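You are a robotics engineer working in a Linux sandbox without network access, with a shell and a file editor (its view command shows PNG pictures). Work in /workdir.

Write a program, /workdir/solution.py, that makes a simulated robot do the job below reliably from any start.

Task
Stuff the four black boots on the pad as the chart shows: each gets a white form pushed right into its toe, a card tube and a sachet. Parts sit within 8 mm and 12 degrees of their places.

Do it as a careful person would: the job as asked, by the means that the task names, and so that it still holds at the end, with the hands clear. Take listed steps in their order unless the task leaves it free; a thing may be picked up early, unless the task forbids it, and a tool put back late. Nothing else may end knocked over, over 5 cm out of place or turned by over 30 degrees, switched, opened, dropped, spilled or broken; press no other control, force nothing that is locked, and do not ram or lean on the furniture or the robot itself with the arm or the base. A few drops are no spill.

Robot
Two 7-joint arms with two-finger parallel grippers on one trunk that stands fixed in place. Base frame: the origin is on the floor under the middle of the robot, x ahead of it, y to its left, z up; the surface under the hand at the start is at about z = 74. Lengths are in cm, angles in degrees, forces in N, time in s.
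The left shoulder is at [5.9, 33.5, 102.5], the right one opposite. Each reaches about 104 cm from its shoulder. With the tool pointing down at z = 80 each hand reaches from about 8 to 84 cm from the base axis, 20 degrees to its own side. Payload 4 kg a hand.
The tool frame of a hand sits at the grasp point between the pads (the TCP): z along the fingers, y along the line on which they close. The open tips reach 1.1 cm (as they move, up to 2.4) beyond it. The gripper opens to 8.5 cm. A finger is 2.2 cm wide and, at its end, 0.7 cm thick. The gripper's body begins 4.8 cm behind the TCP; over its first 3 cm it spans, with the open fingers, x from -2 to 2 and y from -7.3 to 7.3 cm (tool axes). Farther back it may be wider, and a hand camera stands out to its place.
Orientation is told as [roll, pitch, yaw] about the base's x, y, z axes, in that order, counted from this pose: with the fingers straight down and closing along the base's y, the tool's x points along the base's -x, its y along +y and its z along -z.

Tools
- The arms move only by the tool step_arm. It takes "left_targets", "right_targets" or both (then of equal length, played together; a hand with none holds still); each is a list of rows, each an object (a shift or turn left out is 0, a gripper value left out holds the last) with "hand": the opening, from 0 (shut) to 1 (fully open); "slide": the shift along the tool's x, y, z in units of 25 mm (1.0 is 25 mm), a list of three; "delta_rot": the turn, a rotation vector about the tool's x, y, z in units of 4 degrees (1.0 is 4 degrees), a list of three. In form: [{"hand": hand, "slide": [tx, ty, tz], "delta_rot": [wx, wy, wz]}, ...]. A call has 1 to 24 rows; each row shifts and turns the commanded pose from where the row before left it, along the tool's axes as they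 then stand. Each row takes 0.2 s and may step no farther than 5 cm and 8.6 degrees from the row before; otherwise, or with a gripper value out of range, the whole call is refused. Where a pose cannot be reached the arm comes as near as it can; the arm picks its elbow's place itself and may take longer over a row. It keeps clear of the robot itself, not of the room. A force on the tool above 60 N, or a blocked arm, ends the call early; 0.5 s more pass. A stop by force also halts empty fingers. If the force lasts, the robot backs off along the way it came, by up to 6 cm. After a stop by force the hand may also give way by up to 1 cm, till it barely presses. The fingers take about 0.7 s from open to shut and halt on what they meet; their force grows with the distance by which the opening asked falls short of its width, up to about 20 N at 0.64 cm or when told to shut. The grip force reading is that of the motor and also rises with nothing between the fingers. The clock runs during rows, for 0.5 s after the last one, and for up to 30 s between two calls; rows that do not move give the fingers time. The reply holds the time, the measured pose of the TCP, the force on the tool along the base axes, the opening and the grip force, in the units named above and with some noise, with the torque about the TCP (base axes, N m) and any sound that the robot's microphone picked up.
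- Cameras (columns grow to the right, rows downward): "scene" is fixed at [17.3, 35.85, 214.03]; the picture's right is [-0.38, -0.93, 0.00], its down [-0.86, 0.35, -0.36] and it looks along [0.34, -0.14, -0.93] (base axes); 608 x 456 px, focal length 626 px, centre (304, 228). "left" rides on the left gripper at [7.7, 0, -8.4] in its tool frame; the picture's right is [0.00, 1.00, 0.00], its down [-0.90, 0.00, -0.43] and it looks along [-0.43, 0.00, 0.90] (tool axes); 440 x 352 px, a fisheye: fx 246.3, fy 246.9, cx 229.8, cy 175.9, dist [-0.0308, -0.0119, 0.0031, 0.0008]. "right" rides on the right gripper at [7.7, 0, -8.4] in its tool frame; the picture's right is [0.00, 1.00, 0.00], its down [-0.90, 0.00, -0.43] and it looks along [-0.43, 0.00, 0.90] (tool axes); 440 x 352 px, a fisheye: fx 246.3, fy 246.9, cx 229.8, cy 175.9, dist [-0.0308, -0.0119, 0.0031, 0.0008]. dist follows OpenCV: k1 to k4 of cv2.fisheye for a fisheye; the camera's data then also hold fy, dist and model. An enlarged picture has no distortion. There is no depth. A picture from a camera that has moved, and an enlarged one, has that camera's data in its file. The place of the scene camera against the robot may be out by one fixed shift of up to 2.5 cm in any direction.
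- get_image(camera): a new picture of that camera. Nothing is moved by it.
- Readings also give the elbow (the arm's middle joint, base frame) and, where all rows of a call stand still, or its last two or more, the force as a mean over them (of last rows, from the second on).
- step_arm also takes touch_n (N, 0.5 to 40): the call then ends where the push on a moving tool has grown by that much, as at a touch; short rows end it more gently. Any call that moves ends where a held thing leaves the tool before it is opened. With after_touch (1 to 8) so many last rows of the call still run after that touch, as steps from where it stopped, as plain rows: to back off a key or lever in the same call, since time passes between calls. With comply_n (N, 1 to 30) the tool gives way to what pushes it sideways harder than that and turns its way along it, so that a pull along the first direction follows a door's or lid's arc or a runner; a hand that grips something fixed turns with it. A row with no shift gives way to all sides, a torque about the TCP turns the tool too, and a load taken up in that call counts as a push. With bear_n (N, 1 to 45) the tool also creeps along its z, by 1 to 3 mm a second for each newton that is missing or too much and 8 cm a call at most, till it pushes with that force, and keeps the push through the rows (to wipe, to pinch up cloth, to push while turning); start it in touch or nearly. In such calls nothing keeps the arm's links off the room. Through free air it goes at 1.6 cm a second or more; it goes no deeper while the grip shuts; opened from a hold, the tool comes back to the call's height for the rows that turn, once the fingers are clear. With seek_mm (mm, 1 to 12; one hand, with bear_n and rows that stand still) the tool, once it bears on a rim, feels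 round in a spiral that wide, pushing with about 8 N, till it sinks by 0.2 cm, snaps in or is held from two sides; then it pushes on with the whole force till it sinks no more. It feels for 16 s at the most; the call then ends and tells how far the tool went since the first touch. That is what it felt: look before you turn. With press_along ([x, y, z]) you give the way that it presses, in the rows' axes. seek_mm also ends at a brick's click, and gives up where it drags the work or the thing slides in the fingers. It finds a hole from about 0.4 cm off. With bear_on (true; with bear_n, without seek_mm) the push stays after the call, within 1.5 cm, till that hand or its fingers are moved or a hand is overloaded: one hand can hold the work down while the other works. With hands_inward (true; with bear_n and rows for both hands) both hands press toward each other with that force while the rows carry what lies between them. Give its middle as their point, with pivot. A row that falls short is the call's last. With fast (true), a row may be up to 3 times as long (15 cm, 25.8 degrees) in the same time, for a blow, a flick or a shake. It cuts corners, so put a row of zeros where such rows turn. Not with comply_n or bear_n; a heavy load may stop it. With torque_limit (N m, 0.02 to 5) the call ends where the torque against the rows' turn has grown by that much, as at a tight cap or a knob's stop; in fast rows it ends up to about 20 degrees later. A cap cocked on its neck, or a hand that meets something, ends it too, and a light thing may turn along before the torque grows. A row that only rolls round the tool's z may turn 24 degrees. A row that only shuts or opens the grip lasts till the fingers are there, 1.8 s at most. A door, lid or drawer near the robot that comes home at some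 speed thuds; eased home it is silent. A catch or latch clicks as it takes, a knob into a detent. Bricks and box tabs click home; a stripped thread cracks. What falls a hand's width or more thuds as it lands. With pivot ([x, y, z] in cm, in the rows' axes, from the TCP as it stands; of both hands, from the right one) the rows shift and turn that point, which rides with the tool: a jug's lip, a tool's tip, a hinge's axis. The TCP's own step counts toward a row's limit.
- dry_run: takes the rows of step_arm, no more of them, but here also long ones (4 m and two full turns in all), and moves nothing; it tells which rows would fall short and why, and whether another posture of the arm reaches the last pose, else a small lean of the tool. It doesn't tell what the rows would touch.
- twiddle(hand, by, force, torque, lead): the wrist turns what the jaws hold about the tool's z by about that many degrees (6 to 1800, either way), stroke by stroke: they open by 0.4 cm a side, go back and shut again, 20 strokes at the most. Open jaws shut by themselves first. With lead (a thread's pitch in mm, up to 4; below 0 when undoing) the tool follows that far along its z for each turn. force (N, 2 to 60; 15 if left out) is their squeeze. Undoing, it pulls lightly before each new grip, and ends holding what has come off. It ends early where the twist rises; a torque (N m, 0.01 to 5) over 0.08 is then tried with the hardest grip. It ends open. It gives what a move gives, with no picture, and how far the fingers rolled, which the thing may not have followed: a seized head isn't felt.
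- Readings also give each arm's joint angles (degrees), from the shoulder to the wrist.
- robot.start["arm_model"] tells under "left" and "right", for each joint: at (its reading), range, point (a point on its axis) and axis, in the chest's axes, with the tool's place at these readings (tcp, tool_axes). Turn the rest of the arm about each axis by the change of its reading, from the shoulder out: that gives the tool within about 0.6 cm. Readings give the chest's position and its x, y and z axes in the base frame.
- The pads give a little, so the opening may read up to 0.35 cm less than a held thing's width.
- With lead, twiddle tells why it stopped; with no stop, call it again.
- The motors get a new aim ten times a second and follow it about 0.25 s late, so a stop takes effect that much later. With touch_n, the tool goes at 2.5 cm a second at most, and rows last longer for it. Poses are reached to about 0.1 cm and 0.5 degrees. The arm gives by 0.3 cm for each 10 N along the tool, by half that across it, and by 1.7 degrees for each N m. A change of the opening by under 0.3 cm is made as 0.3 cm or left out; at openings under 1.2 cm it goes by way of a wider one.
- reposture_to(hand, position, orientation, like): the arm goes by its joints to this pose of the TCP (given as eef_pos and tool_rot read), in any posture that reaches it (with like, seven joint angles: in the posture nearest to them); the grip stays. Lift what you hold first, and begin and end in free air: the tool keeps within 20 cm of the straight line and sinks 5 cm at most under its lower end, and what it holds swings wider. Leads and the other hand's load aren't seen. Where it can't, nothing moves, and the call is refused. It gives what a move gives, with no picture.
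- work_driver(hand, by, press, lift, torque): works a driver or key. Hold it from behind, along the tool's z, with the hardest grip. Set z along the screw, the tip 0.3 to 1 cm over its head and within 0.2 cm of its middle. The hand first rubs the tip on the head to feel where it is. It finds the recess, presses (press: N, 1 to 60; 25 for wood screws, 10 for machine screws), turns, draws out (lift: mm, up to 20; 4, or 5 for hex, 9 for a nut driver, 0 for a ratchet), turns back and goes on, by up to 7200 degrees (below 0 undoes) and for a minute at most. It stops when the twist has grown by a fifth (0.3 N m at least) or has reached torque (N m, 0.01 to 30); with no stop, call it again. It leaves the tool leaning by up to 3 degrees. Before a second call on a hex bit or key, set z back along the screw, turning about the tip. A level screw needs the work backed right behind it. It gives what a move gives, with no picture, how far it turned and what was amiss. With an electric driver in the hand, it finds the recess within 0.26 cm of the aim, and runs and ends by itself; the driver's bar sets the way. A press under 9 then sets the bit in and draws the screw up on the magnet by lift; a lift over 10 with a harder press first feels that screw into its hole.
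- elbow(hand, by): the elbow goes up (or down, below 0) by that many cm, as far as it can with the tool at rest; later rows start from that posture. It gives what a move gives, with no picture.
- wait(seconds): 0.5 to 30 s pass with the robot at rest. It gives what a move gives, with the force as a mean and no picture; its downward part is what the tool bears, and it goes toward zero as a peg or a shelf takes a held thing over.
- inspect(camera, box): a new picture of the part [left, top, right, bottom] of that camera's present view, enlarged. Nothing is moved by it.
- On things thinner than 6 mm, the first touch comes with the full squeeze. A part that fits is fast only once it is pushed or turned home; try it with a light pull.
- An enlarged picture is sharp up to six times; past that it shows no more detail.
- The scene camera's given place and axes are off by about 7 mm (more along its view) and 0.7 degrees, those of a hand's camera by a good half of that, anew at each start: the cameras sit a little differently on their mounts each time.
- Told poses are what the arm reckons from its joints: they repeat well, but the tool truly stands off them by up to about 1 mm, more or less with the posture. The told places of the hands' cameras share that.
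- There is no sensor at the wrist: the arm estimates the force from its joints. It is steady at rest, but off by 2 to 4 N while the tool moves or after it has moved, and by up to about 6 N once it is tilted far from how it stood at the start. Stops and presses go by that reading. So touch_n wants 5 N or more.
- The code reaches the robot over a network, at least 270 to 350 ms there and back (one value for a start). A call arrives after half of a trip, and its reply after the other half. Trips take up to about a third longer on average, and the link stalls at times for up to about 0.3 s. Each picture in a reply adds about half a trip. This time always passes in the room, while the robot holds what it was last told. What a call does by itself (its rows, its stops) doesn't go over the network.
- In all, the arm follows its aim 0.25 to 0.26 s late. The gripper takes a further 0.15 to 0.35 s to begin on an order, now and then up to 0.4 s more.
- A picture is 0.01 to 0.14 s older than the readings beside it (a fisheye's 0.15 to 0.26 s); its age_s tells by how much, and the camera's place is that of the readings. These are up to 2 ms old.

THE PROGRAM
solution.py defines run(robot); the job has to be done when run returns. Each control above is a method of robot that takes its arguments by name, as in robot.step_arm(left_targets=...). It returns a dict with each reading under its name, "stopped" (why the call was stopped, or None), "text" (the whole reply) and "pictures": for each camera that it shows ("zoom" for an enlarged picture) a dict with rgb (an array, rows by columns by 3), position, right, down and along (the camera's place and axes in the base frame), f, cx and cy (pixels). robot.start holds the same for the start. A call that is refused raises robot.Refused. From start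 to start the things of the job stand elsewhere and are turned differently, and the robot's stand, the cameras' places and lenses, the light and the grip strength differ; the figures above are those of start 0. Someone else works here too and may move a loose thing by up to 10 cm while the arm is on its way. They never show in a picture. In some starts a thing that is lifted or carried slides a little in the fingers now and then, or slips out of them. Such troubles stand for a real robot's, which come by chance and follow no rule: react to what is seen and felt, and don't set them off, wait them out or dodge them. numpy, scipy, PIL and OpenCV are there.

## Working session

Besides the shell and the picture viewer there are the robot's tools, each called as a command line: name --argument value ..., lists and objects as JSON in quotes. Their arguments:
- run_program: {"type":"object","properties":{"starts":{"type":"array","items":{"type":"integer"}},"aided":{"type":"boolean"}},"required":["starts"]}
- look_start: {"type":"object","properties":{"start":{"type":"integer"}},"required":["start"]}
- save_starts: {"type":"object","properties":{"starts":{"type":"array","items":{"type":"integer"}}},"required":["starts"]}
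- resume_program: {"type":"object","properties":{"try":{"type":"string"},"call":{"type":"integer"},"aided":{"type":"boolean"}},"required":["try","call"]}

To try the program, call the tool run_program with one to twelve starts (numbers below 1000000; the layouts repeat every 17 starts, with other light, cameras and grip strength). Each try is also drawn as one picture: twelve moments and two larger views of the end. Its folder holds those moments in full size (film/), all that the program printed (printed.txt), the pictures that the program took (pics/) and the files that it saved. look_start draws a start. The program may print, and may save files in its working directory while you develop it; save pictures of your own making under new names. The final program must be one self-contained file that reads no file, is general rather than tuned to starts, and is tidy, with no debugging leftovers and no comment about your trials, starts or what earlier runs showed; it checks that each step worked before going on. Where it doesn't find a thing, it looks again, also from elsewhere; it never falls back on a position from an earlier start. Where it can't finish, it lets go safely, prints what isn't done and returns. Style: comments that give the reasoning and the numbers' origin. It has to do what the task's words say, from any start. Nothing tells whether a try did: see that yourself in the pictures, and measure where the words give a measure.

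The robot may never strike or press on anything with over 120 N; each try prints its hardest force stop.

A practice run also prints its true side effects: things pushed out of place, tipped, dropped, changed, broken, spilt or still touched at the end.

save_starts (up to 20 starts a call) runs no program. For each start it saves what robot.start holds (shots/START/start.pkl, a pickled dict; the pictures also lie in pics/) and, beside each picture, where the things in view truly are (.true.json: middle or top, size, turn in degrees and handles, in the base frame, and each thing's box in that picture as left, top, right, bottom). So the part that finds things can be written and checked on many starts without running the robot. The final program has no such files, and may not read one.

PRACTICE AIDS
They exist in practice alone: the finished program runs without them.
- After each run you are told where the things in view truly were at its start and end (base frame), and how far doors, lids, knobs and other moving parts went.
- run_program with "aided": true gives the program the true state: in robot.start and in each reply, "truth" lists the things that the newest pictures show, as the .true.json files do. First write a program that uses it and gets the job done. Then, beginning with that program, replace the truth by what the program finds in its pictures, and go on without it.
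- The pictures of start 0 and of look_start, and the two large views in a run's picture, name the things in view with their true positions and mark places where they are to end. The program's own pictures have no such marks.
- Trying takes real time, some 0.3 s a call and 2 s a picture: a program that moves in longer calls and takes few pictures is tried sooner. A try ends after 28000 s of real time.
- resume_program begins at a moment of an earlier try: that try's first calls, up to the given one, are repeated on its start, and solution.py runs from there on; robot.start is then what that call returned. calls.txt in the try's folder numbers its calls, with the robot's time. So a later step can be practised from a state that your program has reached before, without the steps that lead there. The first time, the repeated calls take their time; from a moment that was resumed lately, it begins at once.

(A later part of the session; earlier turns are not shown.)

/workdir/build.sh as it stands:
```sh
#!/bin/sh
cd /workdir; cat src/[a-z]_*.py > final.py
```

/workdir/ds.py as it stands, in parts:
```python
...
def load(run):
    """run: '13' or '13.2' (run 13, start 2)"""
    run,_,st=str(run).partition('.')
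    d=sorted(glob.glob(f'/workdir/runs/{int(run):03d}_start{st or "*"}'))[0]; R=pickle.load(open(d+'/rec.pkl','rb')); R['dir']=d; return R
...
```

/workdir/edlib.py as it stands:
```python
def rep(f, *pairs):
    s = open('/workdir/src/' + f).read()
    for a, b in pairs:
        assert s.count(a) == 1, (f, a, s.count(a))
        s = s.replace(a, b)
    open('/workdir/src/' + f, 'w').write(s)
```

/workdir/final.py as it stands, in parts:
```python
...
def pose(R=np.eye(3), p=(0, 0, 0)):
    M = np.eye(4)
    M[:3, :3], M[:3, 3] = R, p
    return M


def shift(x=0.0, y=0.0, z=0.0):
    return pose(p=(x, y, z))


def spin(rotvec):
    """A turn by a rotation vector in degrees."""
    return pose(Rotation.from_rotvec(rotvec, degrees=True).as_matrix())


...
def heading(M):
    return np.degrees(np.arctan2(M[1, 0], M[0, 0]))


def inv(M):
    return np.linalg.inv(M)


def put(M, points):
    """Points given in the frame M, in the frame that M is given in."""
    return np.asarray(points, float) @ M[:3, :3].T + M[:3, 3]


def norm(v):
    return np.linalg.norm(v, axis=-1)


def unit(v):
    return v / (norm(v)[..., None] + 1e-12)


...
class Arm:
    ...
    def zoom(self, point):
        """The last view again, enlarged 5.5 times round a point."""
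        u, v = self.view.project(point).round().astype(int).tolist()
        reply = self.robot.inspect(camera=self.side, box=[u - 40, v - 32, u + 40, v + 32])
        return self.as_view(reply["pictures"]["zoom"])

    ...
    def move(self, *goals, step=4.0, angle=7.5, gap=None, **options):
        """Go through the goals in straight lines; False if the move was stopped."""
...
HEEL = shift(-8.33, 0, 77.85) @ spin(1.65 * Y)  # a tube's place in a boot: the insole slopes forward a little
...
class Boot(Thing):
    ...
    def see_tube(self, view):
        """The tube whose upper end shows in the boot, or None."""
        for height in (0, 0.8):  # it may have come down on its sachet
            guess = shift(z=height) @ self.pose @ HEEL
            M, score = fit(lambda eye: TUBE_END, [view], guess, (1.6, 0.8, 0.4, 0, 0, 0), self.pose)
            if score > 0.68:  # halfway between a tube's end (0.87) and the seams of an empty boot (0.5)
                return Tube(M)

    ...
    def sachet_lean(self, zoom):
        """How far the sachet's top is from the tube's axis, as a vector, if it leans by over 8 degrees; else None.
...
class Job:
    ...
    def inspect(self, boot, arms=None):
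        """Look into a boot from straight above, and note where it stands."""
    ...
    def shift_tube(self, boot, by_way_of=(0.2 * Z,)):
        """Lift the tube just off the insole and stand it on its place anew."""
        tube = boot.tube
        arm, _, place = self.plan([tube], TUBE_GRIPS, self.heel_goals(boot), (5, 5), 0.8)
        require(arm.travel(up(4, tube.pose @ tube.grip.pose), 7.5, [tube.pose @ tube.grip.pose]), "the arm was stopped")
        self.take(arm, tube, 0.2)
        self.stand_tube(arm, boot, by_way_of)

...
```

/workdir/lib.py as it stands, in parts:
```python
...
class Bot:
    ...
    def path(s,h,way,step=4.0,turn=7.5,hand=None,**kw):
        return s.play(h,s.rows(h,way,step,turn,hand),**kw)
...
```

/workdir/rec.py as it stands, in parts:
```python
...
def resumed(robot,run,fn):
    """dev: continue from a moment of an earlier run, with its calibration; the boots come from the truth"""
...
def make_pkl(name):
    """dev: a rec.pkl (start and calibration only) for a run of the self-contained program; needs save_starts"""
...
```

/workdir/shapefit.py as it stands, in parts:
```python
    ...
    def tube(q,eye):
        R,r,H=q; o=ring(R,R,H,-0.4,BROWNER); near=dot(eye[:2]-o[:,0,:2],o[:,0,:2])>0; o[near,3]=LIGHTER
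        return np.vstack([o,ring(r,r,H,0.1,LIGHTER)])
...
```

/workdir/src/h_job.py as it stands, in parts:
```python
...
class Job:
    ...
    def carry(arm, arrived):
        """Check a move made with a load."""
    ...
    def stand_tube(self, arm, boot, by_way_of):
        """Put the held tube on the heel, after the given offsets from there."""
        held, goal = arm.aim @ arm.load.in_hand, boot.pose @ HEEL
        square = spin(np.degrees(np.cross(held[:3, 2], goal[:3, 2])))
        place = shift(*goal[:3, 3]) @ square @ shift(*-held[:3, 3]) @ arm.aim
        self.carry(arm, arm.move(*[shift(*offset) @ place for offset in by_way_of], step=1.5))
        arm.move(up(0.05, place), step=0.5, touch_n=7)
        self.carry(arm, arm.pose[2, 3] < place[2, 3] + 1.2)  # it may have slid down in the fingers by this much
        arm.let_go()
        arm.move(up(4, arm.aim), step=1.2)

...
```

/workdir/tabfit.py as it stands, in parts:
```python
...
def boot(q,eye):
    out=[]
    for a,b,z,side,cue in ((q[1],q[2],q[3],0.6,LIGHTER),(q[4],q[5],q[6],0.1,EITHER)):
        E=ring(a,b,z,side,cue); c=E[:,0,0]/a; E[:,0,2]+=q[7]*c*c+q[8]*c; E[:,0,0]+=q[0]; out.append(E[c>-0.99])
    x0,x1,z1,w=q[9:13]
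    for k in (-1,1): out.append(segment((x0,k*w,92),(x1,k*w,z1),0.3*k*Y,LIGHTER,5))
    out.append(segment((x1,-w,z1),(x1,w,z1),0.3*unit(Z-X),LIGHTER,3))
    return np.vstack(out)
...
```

```bash
cd /workdir && cat rec.py; cat exp2.py | head -70
```

```text
"""dev only: wraps the robot, keeps every picture with its truth and readings, logs to log.txt"""
import pickle, numpy as np, traceback, time, sys
class Rec:
    def __init__(s,robot):
        s._r=robot; s.start=robot.start; s.Refused=robot.Refused; s.log=[]; s.n=0; s.tag=''; s.last=robot.start; s.truth=robot.start.get('truth'); s.f=open('log.txt','w')
    def say(s,*a): print(f'[{s.n}]',*a,file=s.f,flush=True)
    def __getattr__(s,name):
        f=getattr(s._r,name)
        def call(**kw):
            s.n+=1
            try: r=f(**kw)
            except s.Refused as e: s.say(f'{name} REFUSED {e}'); raise
            fr=sys._getframe(1); names=[]
            while fr:
                if fr.f_code.co_filename.endswith('final.py') and fr.f_code.co_name not in ('look','run','look_at','<listcomp>','move','travel','finds_way','follow','persist','look_from','look_aslant'): names.append(fr.f_code.co_name)
                fr=fr.f_back
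            tag='.'.join(names[::-1][-2:]) or s.tag
            if name=='reposture_to': s.say('reposture', s.last[kw['hand']+'_joint angles'],r[kw['hand']+'_joint angles'])
            if 'left_eef_pos' in r: s.last=r
            if r.get('stopped'): s.say(f'{tag} stopped: {r["stopped"][:90]}')
            if name=='dry_run' and 'short' in r['text']: s.say(f'{tag} dry: {r["text"][:160]}')
            if 'text' in r and name!='dry_run':
                extra=[l for l in r['text'].split('\n') if 'times; it has' not in l and not l.startswith(('t:','head pan','left_','right_','chest','left joints','right joints','taken','every row','stopped'))]
                if extra: s.say(f'{tag} said: {extra}')
            e=dict(n=s.n,name=name,tag=tag,kw={k:v for k,v in kw.items() if 'targets' not in k},read={k:v for k,v in s.last.items() if k not in('pictures','text','truth','arm_model')},truth=r.get('truth') if r.get('pictures') else None,pics=r.get('pictures'))
            if e['truth']: s.truth=e['truth']
            s.log.append(e); return r
        return call
    def dump(s,**kw): pickle.dump(dict(start=s.start,log=s.log,**kw),open('rec.pkl','wb'))
def drive(robot,fn=None):
    import final as F
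    np.set_printoptions(suppress=True,precision=2,linewidth=200)
    r=Rec(robot); t=time.process_time()
    def both(*a): print(f'[{r.n}]',*a); r.say('PRINT',*a)
    F.print=both
    def near(thing):
        name={'boot':'black boot','rack':'none'}.get(thing.name,thing.name); c=F.put(thing.pose,{'boot':(0,0,84),'form':(0,0,4.9)}.get(thing.name,thing.middle))
        T=[x for x in r.truth or [] if name in x['name']]
        if not T: return ''
        x=min(T,key=lambda x:F.norm(c-x['centre'])); return f"err {(c-x['centre'])[:2]} yaw {x['yaw']} tilt {x['tilt']}"
    def wrap(cls,name,after):
        f=getattr(cls,name)
        def g(self,*a,**k):
            out=f(self,*a,**k); after(self,out,*a); return out
        setattr(cls,name,g)
    wrap(F.Thing,'refit',lambda s,o,*a: sys._getframe(2).f_code.co_name not in('spot','inspect') and r.say('refit',s.name,f'{s.score:.2f}',s.centre,round(F.heading(s.pose),1),near(s)))
    wrap(F.Boot,'sharpen',lambda s,o,*a: r.say('boot',f'{s.score:.2f}',s.centre,round(F.heading(s.pose),1),near(s)))
    wrap(F.Boot,'tongue',lambda s,o,*a: r.say('tongue',o and round(o,2)))
    wrap(F.Boot,'see_tube',lambda b,o,v: r.say('tube_in',o and (F.inv(b.pose@F.HEEL)@o.pose)[:3,3],o and near(o)))
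    wrap(F.Boot,'sachet_lean',lambda b,o,v: r.say('sachet_lean',o)); wrap(F.Boot,'has_sachet',lambda b,o,v: r.say('has_sachet',o))
    wrap(F.Job,'shift_tube',lambda s,o,b,*a: r.say('SHIFTED',len(a)))
    wrap(F.Job,'on_mark',lambda s,o,b: o or r.say('PUTBACK'))
    wrap(F.Job,'check_hold',lambda s,o,arm,*a: r.say('hold',f'{arm.load.score:.2f}',F.put(arm.load.in_hand,arm.load.middle),'gap',arm.gap,near(type(arm.load)(arm.pose@arm.load.in_hand))))
    wrap(F.Job,'take',lambda s,o,arm,th,*a: r.say('took',th.name,arm.side,'gap',arm.gap,'tilt',round(np.degrees(np.arccos(min(1,-arm.pose[2,2]))))))
    wrap(F.Job,'rummage',lambda s,o,*a: r.say('rummage',a[0],*[f'{x.name}{x.centre.round(1)}{x.score:.2f}{x.pose[2,:3]}' for x in o]))
    wrap(F.Job,'take_stock',lambda s,o: r.say('stock',*[f'{x.name}{x.centre[:2].round()}{x.score:.2f}' for x in s.boots+s.loose]))
    job=F.Job(r)
    try: fn(job,r) if fn else job.run()
    except Exception: print(traceback.format_exc()[-900:])
    finally:
        try: judge(r,F)
        except Exception: r.say(traceback.format_exc()[-600:])
        r.dump(cal={a.side:a.calibration for a in job.arms}); print('cpu',round(time.process_time()-t),'calls',r.n,'t',r.last['t'])

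def judge(r,F):
    T=r.get_image(camera='scene').get('truth')
    if not T: return
    B0=[t for t in r.start['truth'] if 'black boot' in t['name']]
    for b,b0 in zip([t for t in T if 'black boot' in t['name']],B0):
        B=F.flat(*b['centre'][:2],0,b['yaw']); out=f"JUDGE boot {F.norm(np.subtract(b['centre'],b0['centre'])):.1f} {b['yaw']-b0['yaw']:.0f}"
        for name,at in (('form',(3.9,0,81.4)),('tube',(-8,0,85.85)),('sachet',(-8,0,80.4))):
            c=[(F.put(F.inv(B),t['centre'])-at,t) for t in T if name in t['name']]; d,t=min(c,key=lambda x:F.norm(x[0]))
            out+=f" | {name} "+(f"{d.round(1)} t{t['tilt']}" if F.norm(d)<6 else '-')
        r.say(out)

def resumed(robot,run,fn):
    """dev: continue from a moment of an earlier run, with its calibration; the boots come from the truth"""
    import ds,final as F
    R=ds.load(run)
    class P:
        def __getattr__(s,n): return getattr(robot,n)
    p=P(); p.start={**R['start'],**{k:v for k,v in robot.start.items() if k!='truth'}}
    if 'left_eef_pos' not in robot.start: p.start.update(robot.wait(seconds=0.5)); p.start['truth']=R['start']['truth']
    def go(job,r):
        for a in job.arms: a.calibration=R['cal'][a.side]
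        job.boots=[F.Boot(F.flat(*t['centre'][:2],0,t['yaw'])) for t in R['start']['truth'] if 'black boot' in t['name']]
        x,y,_=job.boots[0].pose[:3,3]-job.boots[3].pose[:3,3]
        job.pad=F.flat(*np.mean([b.pose[:3,3] for b in job.boots],0),np.degrees(np.arctan2(-x,y)))
        for b in job.boots: b.mark=b.pose
        job.working=min(job.arms,key=lambda a:abs(a.pose[1,3]))
        fn(job,r)
    drive(p,go)

def saved_view(d,n,gap=8.5,cal=()):
    import final as F, json, cv2, glob
    f=glob.glob(f'{d}/pics/{n:03d}_*.png')[0]; p=json.load(open(f[:-4]+'.json')); p['rgb']=cv2.imread(f)[...,::-1].copy()
    return F.View(p,gap,*cal)
def make_pkl(name):
    """dev: a rec.pkl (start and calibration only) for a run of the self-contained program; needs save_starts"""
    import final as F, glob, json
    d='/workdir/runs/'+name; st=name.split('start')[1]
    start=pickle.load(open(f'/workdir/shots/{st}/start.pkl','rb'))
    T=json.load(open(glob.glob(f'/workdir/shots/{st}/pics/*scene.true.json')[0])); start['truth']=T if isinstance(T,list) else T['things']
    cal={}
    for side in ('left','right'):
        ns=sorted(int(f.split('/')[-1][:3]) for f in glob.glob(f'{d}/pics/*_{side}.png'))[1:7]
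        cal[side]=F.calibrate([saved_view(d,n) for n in ns])
    pickle.dump(dict(start=start,log=[],cal=cal),open(d+'/rec.pkl','wb'))
"""dev: the real job on some boots, with deliberate releases"""
from final import *
import final as F
def dropper(job,r,faults):
    take=job.take; rng=np.random.default_rng(int(abs(r.start['left_eef_pos'][0])*100))
    def t(arm,thing,lift):
        take(arm,thing,lift)
        if faults.get(thing.name) and thing not in [b.tube for b in job.boots] and not getattr(thing,'again',0) and not job.__dict__.get('cool'):
            h,tilt,aside=faults[thing.name].pop(0); a=rng.uniform(0,360); job.cool=1
            p=arm.aim[:3,3]; M=shift(*p+(aside*cos(a),aside*sin(a),h))@spin(tilt*np.array([cos(a),sin(a),0]))@shift(*-p)@arm.aim
            arm.move(up(h,arm.aim),M); arm.grip(thing.grip.release+1); arm.grip(thing.grip.squeeze); r.say('DROPPED',thing.name,h,tilt,aside)
            job.carry(arm,True)
    job.take=t
def steps(job,r,step,boots):
    for b in boots:
        job.cool=0; ok=job.persist(step,b); r.say('RESULT',step.__name__,ok,'t',r.last['t'])
def go(job,r):
    dropper(job,r,dict(tube=[(5,18,0),(8,18,0)],sachet=[(2,0,9),(3,10,4)]))
    job.take_stock()
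    steps(job,r,job.tube_step,job.boots[:2]); steps(job,r,job.sachet_step,job.boots[:2])
def forms(job,r):
    dropper(job,r,dict(form=[(8,0,0),(14,20,0),(12,35,0)]))
    job.take_stock()
    steps(job,r,job.form_step,job.boots[:3])
def strays(job,r):
    """data: drop each sachet, look from all sides"""
    job.take_stock(); rng=np.random.default_rng(int(abs(r.start['left_eef_pos'][0])*100)); F.spot0=F.spot
    rack=job.known(Rack)[0]; job.loose=job.boots[:0]+job.loose; v=job.look_at(rack.centre,26,[job.right]); rack.refit([v]); S=rack.sachets(v); job.loose+=S
    F.spot=lambda *a,**k: []
    for k,s in enumerate(S):
      try:
        arm,s,_=job.plan([s],FACE_GRIPS,[(0,up(10,M)) for M in s.alike()],(7,7),0.1)
        job.approach(arm,s,lambda M:up(6,M),rack); job.take(arm,s,3)
        h,aside,tilt,a=rng.uniform(0,14),rng.choice([0,0.4,1,3,7]),rng.uniform(0,10),rng.uniform(0,360)
        p=arm.aim[:3,3]; arm.move(up(h,arm.aim),shift(*p+(aside*cos(a),aside*sin(a),h))@spin(tilt*np.array([cos(3*a),sin(3*a),0]))@shift(*-p)@arm.aim); arm.let_go(3)
        arm.move(up(3,arm.aim)); r.say('DROPPED',round(h),aside,round(tilt)); job.rummage(s.centre,Sachet)
      except Trouble as e: r.say('FAILED',e); arm.load=None; arm.grip(3); arm.move(up(6,arm.aim))
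def allfaults(job,r):
    dropper(job,r,dict(form=[(8,0,0),(14,20,0),(12,35,0)],tube=[(8,18,0),(12,20,0)],sachet=[(4,0,1),(8,5,0.4),(3,10,4)]))
    job.take_stock()
    steps(job,r,job.form_step,job.boots); steps(job,r,job.tube_step,job.boots); steps(job,r,job.sachet_step,job.boots[::-1])
def shove(job,r,boot,d):
    """push a boot by its mouth with the shut fingers"""
    arm=job.use(job.left); way=[boot.pose@shift(x,y,z)@spin(90*Z)@DOWN@shift(z=-2.4) for x,y,z in ((-6,0,97),(-6,0,86),(-6+d[0],d[1],86),(-6+0.8*d[0],0.8*d[1],86),(-6+0.8*d[0],0.8*d[1],97))]
    arm.travel(way[0],0); arm.move(*way[1:],step=0.5); r.say('SHOVED',d)
def slide(job,r,boot,d,yaw):
    """move a boot off its mark, as someone else might"""
    mark,p=boot.mark,boot.pose; boot.mark=mark@flat(*d,0,yaw); job.on_mark(boot); boot.mark=mark; boot.pose=p; r.say('SLID',d,yaw)
def misplace(job,r,kind,d,yaw=0):
    for t in job.at_hand(kind): t.pose=shift(*d,0)@t.pose@spin(yaw*Z)
    r.say('MISPLACED',kind.__name__,d)
def moved(job,r):
    job.take_stock(); B=job.boots
    slide(job,r,B[3],(4,-6),-15); steps(job,r,job.form_step,B[3:])
    f=job.at_hand(Form); f.sort(key=lambda t:t.centre[0]); f[0].pose=shift(5,-5,0)@f[0].pose@spin(20*Z); r.say('MISPLACED')
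    steps(job,r,job.form_step,B[:1])
    for t in job.at_hand(Tube): t.pose=shift(-3,7,0)@t.pose
    steps(job,r,job.tube_step,[B[0],B[3]])
    slide(job,r,B[0],(5,3),10); job.at_hand(Rack)[0].pose=shift(6,-6,0)@job.at_hand(Rack)[0].pose@spin(25*Z)
    steps(job,r,job.sachet_step,[B[0]])
    for t in job.at_hand(Rack)+job.at_hand(Sachet): t.pose=shift(-4,6,0)@t.pose
    steps(job,r,job.sachet_step,[B[3]])
def faults2(job,r):
    dropper(job,r,dict(form=[(8,0,0),(14,20,0),(12,35,0)][1:],tube=[(8,18,0)],sachet=[(8,5,0.4),(3,10,4)]))
    job.take_stock(); job.loose=[t for t in job.loose if type(t) is not Form or put(inv(job.pad),t.centre)[0]>0]+[Rack(t.pose) for t in job.at_hand(Form) if put(inv(job.pad),t.centre)[0]<=0 and 0]
    steps(job,r,job.form_step,job.boots[:2]); steps(job,r,job.tube_step,job.boots); steps(job,r,job.sachet_step,job.boots[::-1])
def faults3(job,r):
    job.take_stock()
    steps(job,r,job.form_step,job.boots[:2])
    dropper(job,r,dict(form=[(14,25,0),(12,35,0)],tube=[(8,18,0)],sachet=[(8,5,0.4),(3,10,4)]))
```

```bash
cd /workdir && grep -l -i "nudge\|right_sachet\|sachet_lean" *.py src_old*/*.py | head -30; sed -n 70,140p exp2.py; grep -h -A12 "def right_sachet" src_old*/h_job.py | awk '!s[$0]++' | head -80; grep -c "SHIFTED 1" runs/*/log.txt | grep -v ":0"
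```

```text
ed1.py
exp1.py
fallback1.py
fallback2.py
fallback3.py
fallback4.py
final.py
final44.py
final_064.py
rec.py
solution.py
t28.py
t49.py
src_old27/f_things.py
src_old27/h_job.py
src_old30/f_things.py
src_old30/h_job.py
src_old36/f_things.py
src_old36/h_job.py
src_old44/f_things.py
src_old44/h_job.py
src_old45/f_things.py
src_old45/h_job.py
src_old51/f_things.py
src_old51/h_job.py
src_old55/f_things.py
src_old55/h_job.py
src_old64/f_things.py
src_old64/h_job.py
    dropper(job,r,dict(form=[(14,25,0),(12,35,0)],tube=[(8,18,0)],sachet=[(8,5,0.4),(3,10,4)]))
    steps(job,r,job.form_step,job.boots[2:]); steps(job,r,job.tube_step,job.boots); steps(job,r,job.sachet_step,job.boots[::-1])
def sachets4(job,r):
    job.take_stock()
    steps(job,r,job.tube_step,job.boots)
    dropper(job,r,dict(sachet=[(4,0,1),(8,5,0.4),(3,10,4)]))
    steps(job,r,job.sachet_step,job.boots[::-1])
    def right_sachet(self, boot, aside):
        """Stand up a sachet that leans on the wall: the tube is moved within its play, so that its hollow takes an edge.

        It rises all the while, which keeps the sachet's corner from sticking and draws its top up.
        """
        boot.nudges += 1
        ahead = np.cross(aside, Z) * np.sign(np.cross(aside, Z) @ boot.pose[:3, 0])
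        corners = [0.15 * Z, 0.95 * ahead + 2.8 * Z, 1.15 * ahead + 0.15 * Z, 0.4 * ahead + 0.15 * Z,
                   -0.15 * ahead + 2.8 * Z, -0.35 * ahead + 0.15 * Z, 0.15 * Z]
        self.shift_tube(boot, np.vstack([np.linspace(a, b, 10) for a, b in zip(corners, corners[1:])]))
    def bring_sachet(self, boot):
        if not self.at_hand(Sachet):
--
        """Stand up a sachet that leans on the wall, by moving the tube until its hollow takes one of the edges.
        The tube goes to and fro along the sachet's width, within its play in the boot. It rises as it goes, which
        keeps the sachet's corner from sticking and draws its top up.
runs/023_start25/log.txt:3
runs/023_start26/log.txt:6
runs/026_start101/log.txt:12
runs/026_start24/log.txt:10
runs/026_start26/log.txt:7
runs/026_start30/log.txt:7
runs/027_start101/log.txt:8
runs/027_start24/log.txt:10
runs/027_start26/log.txt:8
runs/028_start5/log.txt:1
runs/033_start7/log.txt:2
runs/034_start38/log.txt:1
runs/034_start44/log.txt:2
runs/034_start48/log.txt:1
runs/042_start51/log.txt:1
runs/042_start53/log.txt:2
runs/042_start54/log.txt:1
runs/042_start62/log.txt:1
runs/052_start2/log.txt:2
runs/053_start2/log.txt:3
runs/053_start5/log.txt:1
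runs/054_start2/log.txt:2
```

save_starts --starts '[132]'

```text
shots/132: start.pkl, pics/000_scene.true.json, pics/000_right.true.json, pics/000_left.true.json
```

```bash
cd /workdir && cat exp1.py | head -70; for d in 026_start24 027_start24 027_start26 027_start101 053_start2; do echo == $d; grep "sachet_lean\|SHIFTED\|VAR\|NUDGE" runs/$d/log.txt | cut -c1-70 | tr '\n' ';' | cut -c1-1200; echo; done
```

```text
from final import *
def state(job,r,boot,tag):
    boot.see_tube(job.inspect(boot)); z=job.working.zoom(put(boot.tube.pose,4.5*Z)); a=boot.sachet_lean(z)
    H=boot.pose@HEEL; T=[e for e in r.log if e['truth'] and e['name']=='get_image'][-1]['truth']
    S=[t for t in T if 'sachet' in t['name'] and norm(t['centre']-H[:3,3])<7]
    tilt=S[0]['tilt'] if S else 99
    r.say('STATE',tag,'%.0f/%.1f'%boot.seam,*(['t%d'%tilt,'(%.1f %.1f)'%tuple(put(inv(H),S[0]['centre'])[:2]),'y%d'%round((S[0]['yaw']-heading(H)+90)%180-90)] if S else []),'T%.1f'%norm((inv(H)@boot.tube.pose)[:2,3]))
    return a,tilt
def stroke(job,boot,way,s=1):
    """way: rows of (ahead, toward the lean side, lift, twist, rows)"""
    tube=boot.tube
    grips=[g for g in TUBE_GRIPS if -g.pose[2,2]>0.9]
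    arm,_,place=job.plan([tube],grips,job.heel_goals(boot),(5,5),0.8)
    arm.travel(up(4,tube.pose@tube.grip.pose),7.5,[tube.pose@tube.grip.pose]); job.take(arm,tube,0.15)
    H=boot.pose@HEEL; held=arm.aim@arm.load.in_hand
    base=shift(*H[:3,3])@spin(np.degrees(np.cross(held[:3,2],H[:3,2])))@shift(*-held[:3,3])@arm.aim
    P=[]; last=np.array([0,0,0.15,0])
    for *q,n in way:
        for w,a,z,tw in np.linspace(last,q,n+1)[1:]: P.append(H@flat(w,s*a,z,s*tw)@inv(H)@base)
        last=q
    arm.move(*P,step=2,angle=8); job.stand_tube(arm,boot,[0.15*Z])

def go(job,r):
    job.take_stock()
    for b in job.boots: job.persist(job.tube_step,b)
    s=1
    for k,b in enumerate(job.boots[::-1]):
      try:
        job.tube_step(b); job.bring_sachet(b); a,tilt=state(job,r,b,'DROP'); b.nudges=k
        for i in range(3):
            if a is None:
                s=-s; stroke(job,b,[(0,-0.7,4,0,5),(0.8,-0.7,4,0,2),(0.8,0.75,4,0,1),(0.8,0.75,4,0,2),(0.3,0.2,4,0,2),(0.2,0,0.2,0,3)],s); a,tilt=state(job,r,b,'upset')
            if 24<tilt<99: break
            if a is not None: job.right_sachet(b,unit(a)); a,tilt=state(job,r,b,'>')
      except Exception as e: r.say('STATE >',repr(e)[:80])
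== 026_start24
[170] sachet_lean 14 0.95;[184] sachet_lean 37 1.50;[194] SHIFTED 1;[198] sachet_lean 29 1.20;[208] SHIFTED 1;[212] sachet_lean 30 1.20;[222] SHIFTED 1;[226] sachet_lean 30 1.20;[246] sachet_lean 11 0.95;[260] sachet_lean 30 1.05;[270] SHIFTED 1;[274] sachet_lean 12 0.15;[288] sachet_lean 30 1.25;[298] SHIFTED 1;[302] sachet_lean 14 0.35;[316] sachet_lean 30 0.90;[326] SHIFTED 1;[330] sachet_lean 38 1.50;[354] sachet_lean 27 1.10;[364] SHIFTED 1;[368] sachet_lean 17 0.05;[382] sachet_lean 16 0.00;[396] sachet_lean 32 1.45;[406] SHIFTED 1;[410] sachet_lean 16 0.10;[430] sachet_lean 19 0.10;[444] sachet_lean 32 0.80;[454] SHIFTED 1;[458] sachet_lean 18 0.15;[472] sachet_lean 38 1.40;[482] SHIFTED 1;[486] sachet_lean 19 -0.20;[500] sachet_lean 15 0.60;

== 027_start24
[169] sachet_lean 28 0.80;[180] SHIFTED 1;[184] sachet_lean 13 1.05;[198] sachet_lean 31 1.25;[209] SHIFTED 1;[213] sachet_lean 12 0.90;[227] sachet_lean 33 1.10;[238] SHIFTED 1;[242] sachet_lean 14 0.45;[262] sachet_lean 13 1.10;[276] sachet_lean 13 1.45;[290] sachet_lean 32 1.15;[301] SHIFTED 1;[305] sachet_lean 12 1.00;[319] sachet_lean 11 1.10;[344] sachet_lean 19 0.10;[358] sachet_lean 31 1.35;[369] SHIFTED 1;[373] sachet_lean 17 0.05;[387] sachet_lean 46 1.50;[398] SHIFTED 1;[402] sachet_lean 22 0.30;[416] sachet_lean 32 1.40;[427] SHIFTED 1;[431] sachet_lean 30 1.40;[451] sachet_lean 19 0.25;[465] sachet_lean 43 1.50;[476] SHIFTED 1;[480] sachet_lean 15 0.25;[494] sachet_lean 40 1.35;[505] SHIFTED 1;[509] sachet_lean 14 0.25;[523] sachet_lean 42 1.50;[534] SHIFTED 1;[538] sachet_lean 15 0.20;

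== 027_start26
[171] sachet_lean 15 0.25;[185] sachet_lean 12 0.40;[199] sachet_lean 20 0.20;[213] sachet_lean 14 0.40;[234] sachet_lean 10 0.20;[248] sachet_lean 36 1.25;[259] SHIFTED 1;[263] sachet_lean 12 0.60;[277] sachet_lean 35 1.50;[288] SHIFTED 1;[292] sachet_lean 11 1.15;[306] sachet_lean 31 1.20;[317] SHIFTED 1;[321] sachet_lean 32 1.45;[346] sachet_lean 17 0.20;[360] sachet_lean 40 1.50;[371] SHIFTED 1;[375] sachet_lean 39 1.40;[386] SHIFTED 1;[390] sachet_lean 17 0.35;[404] sachet_lean 35 1.35;[415] SHIFTED 1;[419] sachet_lean 18 0.20;[440] sachet_lean 15 0.50;[454] sachet_lean 36 1.25;[465] SHIFTED 1;[469] sachet_lean 13 0.50;[483] sachet_lean 13 0.45;[497] sachet_lean 32 1.20;[508] SHIFTED 1;[512] sachet_lean 15 0.65;

== 027_start101
[168] sachet_lean 14 1.10;[182] sachet_lean 34 1.25;[193] SHIFTED 1;[197] sachet_lean 38 1.30;[208] SHIFTED 1;[212] sachet_lean 13 0.95;[226] sachet_lean 41 1.35;[237] SHIFTED 1;[241] sachet_lean 14 1.10;[264] sachet_lean 19 0.20;[278] sachet_lean 18 0.85;[311] sachet_lean 15 0.15;[325] sachet_lean 39 1.20;[336] SHIFTED 1;[340] sachet_lean 14 0.35;[354] sachet_lean 44 1.40;[365] SHIFTED 1;[369] sachet_lean 15 0.25;[383] sachet_lean 41 1.15;[394] SHIFTED 1;[398] sachet_lean 16 0.25;[418] sachet_lean 16 0.35;[432] sachet_lean 15 0.50;[446] sachet_lean 42 1.15;[457] SHIFTED 1;[461] sachet_lean 23 0.30;[475] sachet_lean 44 1.20;[486] SHIFTED 1;[490] sachet_lean 17 0.10;

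== 053_start2
[271] sachet_lean None;[329] sachet_lean [-0.08 -0.95  0.  ];[340] SHIFTED 1;[344] sachet_lean None;[532] sachet_lean [-0.55 -1.45  0.01];[543] SHIFTED 1;[547] sachet_lean [-0.88 -1.02  0.02];[558] SHIFTED 1;[562] sachet_lean None;
```

```bash
cd /workdir && python -c "
import rec; rec.make_pkl('068_start132')" && cat > exp4.py <<'EOF'
"""dev: ways of standing a sachet up"""
from final import *
import final as F
def state(job,r,boot,tag):
    boot.tube=boot.see_tube(job.inspect(boot)); z=job.working.zoom(put(boot.tube.pose,4.5*Z)); a=boot.sachet_lean(z)
    H=boot.pose@HEEL; T=[e for e in r.log if e['truth'] and e['name']=='get_image'][-1]['truth']
    S=[t for t in T if 'sachet' in t['name'] and norm(t['centre']-H[:3,3])<7]
    tilt=S[0]['tilt'] if S else 99
    print('STATE',tag,None if a is None else (a@H[:3,:3])[:2].round(1),*(['t%d'%tilt,'(%.1f %.1f)'%tuple(put(inv(H),S[0]['centre'])[:2]),'y%d'%round((S[0]['yaw']-heading(H)+90)%180-90)] if S else []),'T',(inv(H)@boot.tube.pose)[:2,3].round(1),'B',(inv(boot.mark)@boot.pose)[:2,3].round(1))
    return a,tilt
def stroke(job,boot,aside,corners,n=10):
    """corners: (ahead, toward the lean side, lift)"""
    ahead = np.cross(aside, Z) * np.sign(np.cross(aside, Z) @ boot.pose[:3, 0])
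    c=[a*ahead+b*aside+z*Z for a,b,z in corners]
    job.shift_tube(boot, np.vstack([np.linspace(a, b, n) for a, b in zip(c, c[1:])]))
OLD=[(0,0,.15),(.95,0,2.8),(1.15,0,.15),(.4,0,.15),(-.15,0,2.8),(-.35,0,.15),(0,0,.15)]
def seq(job,r,boot,ways):
    a,t=state(job,r,boot,'first')
    for k,w in enumerate(ways):
        if a is None: break
        stroke(job,boot,unit(a),w); a,t=state(job,r,boot,k)
EOF
cat > solution.py <<'EOF'
import sys; sys.path.insert(0,'/workdir')
from rec import resumed
from exp4 import *
def run(robot):
    resumed(robot,'068_start132',lambda job,r: seq(job,r,job.boots[0],[[(0,0,.15),(0,-0.6,2.8),(0,-0.6,.15),(0,0,.15)],[(0,0,.15),(0,-0.8,2.8),(0,-0.8,.15),(0,0,.15)],[(0,0,.15),(0.5,-0.6,2.8),(0.5,-0.6,.15),(0,0,.15)],OLD]))
EOF
python - <<'EOF'
import ds
R=ds.load('068_start132'); print([(t['name'],t['centre']) for t in R['start']['truth'] if 'boot' in t['name']])
EOF
```

```text
Traceback (most recent call last):
  File "<stdin>", line 2, in <module>
  File "/workdir/ds.py", line 5, in load
    d=sorted(glob.glob(f'/workdir/runs/{int(run):03d}_start{st or "*"}'))[0]; R=pickle.load(open(d+'/rec.pkl','rb')); R['dir']=d; return R
                                        ~~~^^^^^
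ValueError: invalid literal for int() with base 10: '068_start132'
```

resume_program --try "068_start132" --call 435 --aided true

```text
start 132: the program crashed; ended at 899 s after 0 calls; force stops 0; side effects: none; picture: runs/070_start132/film.png
truly, at the start (base frame, cm): marked boot pad middle [62.7, 20.4, 74.2], turned -96.0 degrees; left black boot middle [64.4, 38.5, 84.2], turned -6.0 degrees; right black boot middle [63.3, 27.4, 84.2], turned -6.0 degrees; left black boot middle [61.9, 13.4, 84.2], turned -6.0 degrees; right black boot middle [60.9, 2.3, 84.2], turned -6.0 degrees; white shoe form middle [51.0, 52.6, 78.9], turned 2.0 degrees; card tube middle [64.7, -13.0, 82.0], turned 173.0 degrees; silica gel sachet middle [48.4, -13.1, 77.1], turned -85.0 degrees; white shoe form middle [50.4, 61.8, 78.9], turned -2.0 degrees; card tube middle [61.6, -32.4, 82.0], turned -7.0 degrees; silica gel sachet middle [49.0, -20.3, 77.1], turned -85.0 degrees; white shoe form middle [71.7, 53.3, 78.9], turned -8.0 degrees; card tube middle [83.6, -12.8, 82.0], turned -150.0 degrees; silica gel sachet middle [53.4, -12.7, 77.1], turned -85.0 degrees; white shoe form middle [68.9, 68.4, 78.9], turned 33.0 degrees; card tube middle [78.8, -26.8, 82.0], turned 1.0 degrees
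truly, at the end (base frame, cm): marked boot pad middle [62.8, 20.4, 74.2], turned -96.0 degrees; left black boot middle [64.3, 38.5, 84.2], turned -7.0 degrees; right black boot middle [63.3, 27.5, 84.2], turned -4.0 degrees; left black boot middle [62.1, 13.4, 84.2], turned -6.0 degrees; right black boot middle [60.9, 2.3, 84.2], turned -6.0 degrees; white shoe form middle [68.3, 37.9, 81.4], turned -7.0 degrees; card tube middle [53.0, 2.7, 85.7], turned -140.0 degrees; silica gel sachet middle [53.4, 2.8, 80.3], turned 174.0 degrees; white shoe form middle [67.3, 27.2, 81.4], turned -3.0 degrees; card tube middle [56.4, 39.6, 85.7], turned -22.0 degrees; silica gel sachet middle [55.7, 28.2, 80.3], turned 175.0 degrees; white shoe form middle [64.9, 2.0, 81.4], turned -3.0 degrees; card tube middle [55.3, 28.1, 85.7], turned -125.0 degrees; silica gel sachet middle [53.8, 14.4, 80.3], turned 178.0 degrees; white shoe form middle [65.9, 13.1, 81.4], turned -5.0 degrees; card tube middle [54.1, 14.1, 85.7], turned 29.0 degrees
Traceback (most recent call last):
  File "solution.py", line 5, in run
    resumed(robot,'068_start132',lambda job,r: seq(job,r,job.boots[0],[[(0,0,.15),(0,-0.6,2.8),(0,-0.6,.15),(0,0,.15)],[(0,0,.15),(0,-0.8,2.8),(0,-0.8,.15),(0,0,.15)],[(0,0,.15),(0.5,-0.6,2.8),(0.5,-0.6,.15),(0,0,.15)],OLD]))
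    ~~~~~~~^^^^^^^^^^^^^^^^^^^^^^^^^^^^^^^^^^^^^^^^^^^^^^^^^^^^^^^^^^^^^^^^^^^^^^^^^^^^^^^^^^^^^^^^^^^^^^^^^^^^^^^^^^^^^^^^^^^^^^^^^^^^^^^^^^^^^^^^^^^^^^^^^^^^^^^^^^^^^^^^^^^^^^^^^^^^^^^^^^^^^^^^^^^^^^^^^^^^^^^^^^^^^^^^^^^^^^
  File "/workdir/rec.py", line 79, in resumed
    R=ds.load(run)
  File "/workdir/ds.py", line 5, in load
    d=sorted(glob.glob(f'/workdir/runs/{int(run):03d}_start{st or "*"}'))[0]; R=pickle.load(open(d+'/rec.pkl','rb')); R['dir']=d; return R
                                        ~~~^^^^^
ValueError: invalid literal for int() with base 10: '068_start132'
```

```bash
cd /workdir && cat ds.py | head -8; sed -i "s/resumed(robot,'068_start132'/resumed(robot,'68:132'/" solution.py; python - <<'EOF'
import ds
R=ds.load('68:132'); print([(t['name'],t['centre']) for t in R['start']['truth'] if 'boot' in t['name']])
EOF
```

```text
import pickle,cv2,numpy as np,glob,sys
def load(run):
    """run: '13' or '13.2' (run 13, start 2)"""
    run,_,st=str(run).partition('.')
    d=sorted(glob.glob(f'/workdir/runs/{int(run):03d}_start{st or "*"}'))[0]; R=pickle.load(open(d+'/rec.pkl','rb')); R['dir']=d; return R
def pics(R,tag=None,ns=None):
    out=[]
    for e in R['log']:Traceback (most recent call last):
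  File "<stdin>", line 2, in <module>
  File "/workdir/ds.py", line 5, in load
    d=sorted(glob.glob(f'/workdir/runs/{int(run):03d}_start{st or "*"}'))[0]; R=pickle.load(open(d+'/rec.pkl','rb')); R['dir']=d; return R
                                        ~~~^^^^^
ValueError: invalid literal for int() with base 10: '68:132'
```

```bash
cd /workdir && sed -i "s/'68:132'/'68.132'/" solution.py; python - <<'EOF'
import ds
R=ds.load('68.132'); print([(t['name'],t['centre']) for t in R['start']['truth'] if 'boot' in t['name']])
EOF
```

```text
[('marked boot pad', [62.7, 20.4, 74.2]), ('left black boot', [64.4, 38.5, 84.2]), ('right black boot', [63.3, 27.4, 84.2]), ('left black boot', [61.9, 13.4, 84.2]), ('right black boot', [60.9, 2.3, 84.2])]
```

resume_program --try "068_start132" --call 435 --aided true

```text
start 132: the program ran to its end; ended at 1009 s after 62 calls; force stops 0; side effects: none; picture: runs/071_start132/film.png
truly, at the start (base frame, cm): marked boot pad middle [62.7, 20.4, 74.2], turned -96.0 degrees; left black boot middle [64.4, 38.5, 84.2], turned -6.0 degrees; right black boot middle [63.3, 27.4, 84.2], turned -6.0 degrees; left black boot middle [61.9, 13.4, 84.2], turned -6.0 degrees; right black boot middle [60.9, 2.3, 84.2], turned -6.0 degrees; white shoe form middle [51.0, 52.6, 78.9], turned 2.0 degrees; card tube middle [64.7, -13.0, 82.0], turned 173.0 degrees; silica gel sachet middle [48.4, -13.1, 77.1], turned -85.0 degrees; white shoe form middle [50.4, 61.8, 78.9], turned -2.0 degrees; card tube middle [61.6, -32.4, 82.0], turned -7.0 degrees; silica gel sachet middle [49.0, -20.3, 77.1], turned -85.0 degrees; white shoe form middle [71.7, 53.3, 78.9], turned -8.0 degrees; card tube middle [83.6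, -12.8, 82.0], turned -150.0 degrees; silica gel sachet middle [53.4, -12.7, 77.1], turned -85.0 degrees; white shoe form middle [68.9, 68.4, 78.9], turned 33.0 degrees; card tube middle [78.8, -26.8, 82.0], turned 1.0 degrees
truly, at the end (base frame, cm): marked boot pad middle [62.8, 20.4, 74.2], turned -96.0 degrees; left black boot middle [64.3, 38.5, 84.2], turned -7.0 degrees; right black boot middle [63.3, 27.5, 84.2], turned -4.0 degrees; left black boot middle [62.1, 13.4, 84.2], turned -6.0 degrees; right black boot middle [60.9, 2.3, 84.2], turned -6.0 degrees; white shoe form middle [68.3, 37.9, 81.4], turned -7.0 degrees; card tube middle [53.0, 2.7, 85.7], turned -140.0 degrees; white shoe form middle [67.3, 27.2, 81.4], turned -3.0 degrees; card tube middle [56.4, 39.7, 85.7], turned -22.0 degrees; card tube middle [55.3, 28.1, 85.7], turned -125.0 degrees; card tube middle [54.1, 14.1, 85.7], turned 29.0 degrees; silica gel sachet middle [56.2, 39.2, 80.2], turned -8.0 degrees
STATE first [-0.  -1.4] t20 (0.1 -0.4) y0 T [0.  0.1] B [-0.  0.]
STATE 0 [-0.  -1.5] t24 (0.3 -0.6) y1 T [ 0.3 -0.2] B [-0.  0.]
STATE 1 [-0.  -1.4] t24 (0.1 -0.7) y0 T [ 0.1 -0.3] B [-0.1  0.1]
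STATE 2 [-0.   1.4] t11 (0.2 0.8) y1 T [ 0.2 -0.1] B [-0.   0.1]
STATE 3 [-0.  -1.5] t21 (0.1 -0.5) y0 T [0.1 0.1] B [-0.1  0.1]
cpu 6 calls 62 t 1006.4
```

```bash
cd /workdir && python - <<'EOF'
from edlib import rep
rep('h_job.py',('''        """Put the held tube on the heel, after the given offsets from there."""
        held, goal = arm.aim @ arm.load.in_hand, boot.pose @ HEEL
        square = spin(np.degrees(np.cross(held[:3, 2], goal[:3, 2])))
        place = shift(*goal[:3, 3]) @ square @ shift(*-held[:3, 3]) @ arm.aim
        self.carry(arm, arm.move(*[shift(*offset) @ place for offset in by_way_of], step=1.5))
''','''        """Lead the held tube through these offsets from its place on the heel, and put it down under the last."""
        held, goal = arm.aim @ arm.load.in_hand, boot.pose @ HEEL
        square = spin(np.degrees(np.cross(held[:3, 2], goal[:3, 2])))
        place = shift(*goal[:3, 3]) @ square @ shift(*-held[:3, 3]) @ arm.aim
        self.carry(arm, arm.move(*[shift(*offset) @ place for offset in by_way_of], step=1.5))
        place = shift(*by_way_of[-1][:2]) @ place
'''))
EOF
./build.sh; cat >> exp4.py <<'EOF'
N1=[(0,0,.15),(.95,0,2.8),(1.15,0,.15),(.4,0,.15),(-.15,0,2.8),(-.25,0,.15)]
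N2=[(0,0,.15),(.95,0,2.8),(1.15,0,.15),(.5,0,.15),(-.1,0,2.8),(-.1,0,.15)]
def upset(job,boot,s):
    """knock an upright sachet over"""
    c=[0.15*Z]+[boot.pose[:3,:3]@(w,s*a,z) for w,a,z in [(0,-0.7,4),(0.8,-0.7,4),(0.8,0.75,4),(0.8,0.75,4),(0.3,0.2,4),(0.2,0,0.2),(0,0,0.15)]]
    job.shift_tube(boot,np.vstack([np.linspace(a,b,n+1)[1:] for a,b,n in zip(c,c[1:],(5,2,1,2,2,3,1))]))
def series(job,r,boots,way,n=2):
    s=1
    for boot in boots:
        a,t=state(job,r,boot,'first')
        for i in range(n):
            if a is None: s=-s; upset(job,boot,s); a,t=state(job,r,boot,'upset')
            for k in range(2):
                if a is not None: stroke(job,boot,unit(a),way); a,t=state(job,r,boot,'>')
EOF
cat > solution.py <<'EOF'
import sys; sys.path.insert(0,'/workdir')
from rec import resumed
from exp4 import *
def run(robot):
    resumed(robot,'68.132',lambda job,r: series(job,r,job.boots,N1))
EOF
```

```text
(no output)
```

resume_program --try "068_start132" --call 435 --aided true

```text
start 132: the program ran to its end; ended at 1306 s after 228 calls; force stops 0; side effects: none; picture: runs/072_start132/film.png
truly, at the start (base frame, cm): marked boot pad middle [62.7, 20.4, 74.2], turned -96.0 degrees; left black boot middle [64.4, 38.5, 84.2], turned -6.0 degrees; right black boot middle [63.3, 27.4, 84.2], turned -6.0 degrees; left black boot middle [61.9, 13.4, 84.2], turned -6.0 degrees; right black boot middle [60.9, 2.3, 84.2], turned -6.0 degrees; white shoe form middle [51.0, 52.6, 78.9], turned 2.0 degrees; card tube middle [64.7, -13.0, 82.0], turned 173.0 degrees; silica gel sachet middle [48.4, -13.1, 77.1], turned -85.0 degrees; white shoe form middle [50.4, 61.8, 78.9], turned -2.0 degrees; card tube middle [61.6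, -32.4, 82.0], turned -7.0 degrees; silica gel sachet middle [49.0, -20.3, 77.1], turned -85.0 degrees; white shoe form middle [71.7, 53.3, 78.9], turned -8.0 degrees; card tube middle [83.6, -12.8, 82.0], turned -150.0 degrees; silica gel sachet middle [53.4, -12.7, 77.1], turned -85.0 degrees; white shoe form middle [68.9, 68.4, 78.9], turned 33.0 degrees; card tube middle [78.8, -26.8, 82.0], turned 1.0 degrees
truly, at the end (base frame, cm): marked boot pad middle [62.8, 20.4, 74.2], turned -96.0 degrees; left black boot middle [64.3, 38.4, 84.2], turned -7.0 degrees; right black boot middle [63.2, 27.5, 84.2], turned -4.0 degrees; left black boot middle [62.1, 13.4, 84.2], turned -6.0 degrees; right black boot middle [60.9, 2.4, 84.2], turned -6.0 degrees; card tube middle [52.6, 3.3, 85.7], turned -140.0 degrees; silica gel sachet middle [53.0, 3.1, 80.3], turned 174.0 degrees; card tube middle [55.9, 39.6, 85.7], turned -22.0 degrees; white shoe form middle [64.8, 2.0, 81.4], turned -5.0 degrees; card tube middle [55.0, 28.2, 85.7], turned -125.0 degrees; white shoe form middle [65.9, 13.1, 81.4], turned -6.0 degrees; card tube middle [53.9, 14.5, 85.7], turned 29.0 degrees; sachet holder middle [51.2, -16.5, 75.1], turned -85.0 degrees
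STATE first [-0.  -1.4] t20 (0.1 -0.4) y0 T [0.  0.1] B [-0.  0.]
STATE > None t11 (0.3 -0.1) y-1 T [-0.3  0. ] B [-0.  0.]
STATE upset [-0.  -1.1] t18 (0.4 -0.3) y2 T [ 0.1 -0.1] B [-0. -0.]
STATE > None t6 (0.2 -0.1) y2 T [-0.4  0.1] B [-0.1  0. ]
STATE first None t2 (0.5 0.3) y-1 T [-0.   0.2] B [ 0.1 -0. ]
STATE upset None t1 (0.5 0.2) y-3 T [-0.  -0.1] B [ 0.1 -0. ]
STATE upset [-0.1 -1.2] t18 (0.4 -0.6) y-3 T [ 0.2 -0.1] B [0. 0.]
STATE > None t1 (0.2 0.1) y-5 T [-0.4  0.2] B [0.1 0.1]
STATE first None t1 (-0.2 0.1) y3 T [-0.  -0.2] B [0.3 0.2]
STATE upset [-0.   1.4] t15 (0.4 0.8) y0 T [0.2 0.1] B [0.2 0.2]
STATE > None t1 (0.2 0.2) y-10 T [-0.4  0. ] B [0.3 0.1]
STATE upset [-0.3 -1.4] t20 (0.1 -0.6) y-12 T [ 0.2 -0. ] B [0.2 0.2]
STATE > [-0.2 -0.8] t12 (0.1 -0.2) y-10 T [-0.3  0.2] B [0.3 0.2]
STATE > [-0.2 -0.8] t13 (0.2 -0.2) y-10 T [-0.3  0.1] B [0.3 0.2]
STATE first None t2 (0.7 -0.1) y-1 T [ 0.2 -0.3] B [0.  0.1]
STATE upset None t1 (0.3 -0.2) y0 T [-0.1 -0.1] B [0.  0.2]
STATE upset [-0.  -1.1] t12 (0.7 -0.8) y1 T [ 0.5 -0.1] B [-0.   0.2]
STATE > [-0.  1.] t14 (0.2 0.4) y0 T [-0.2  0.2] B [-0.   0.2]
STATE > None t1 (0.3 -0.2) y0 T [-0.3  0. ] B [-0.   0.2]
cpu 25 calls 228 t 1303.8
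```

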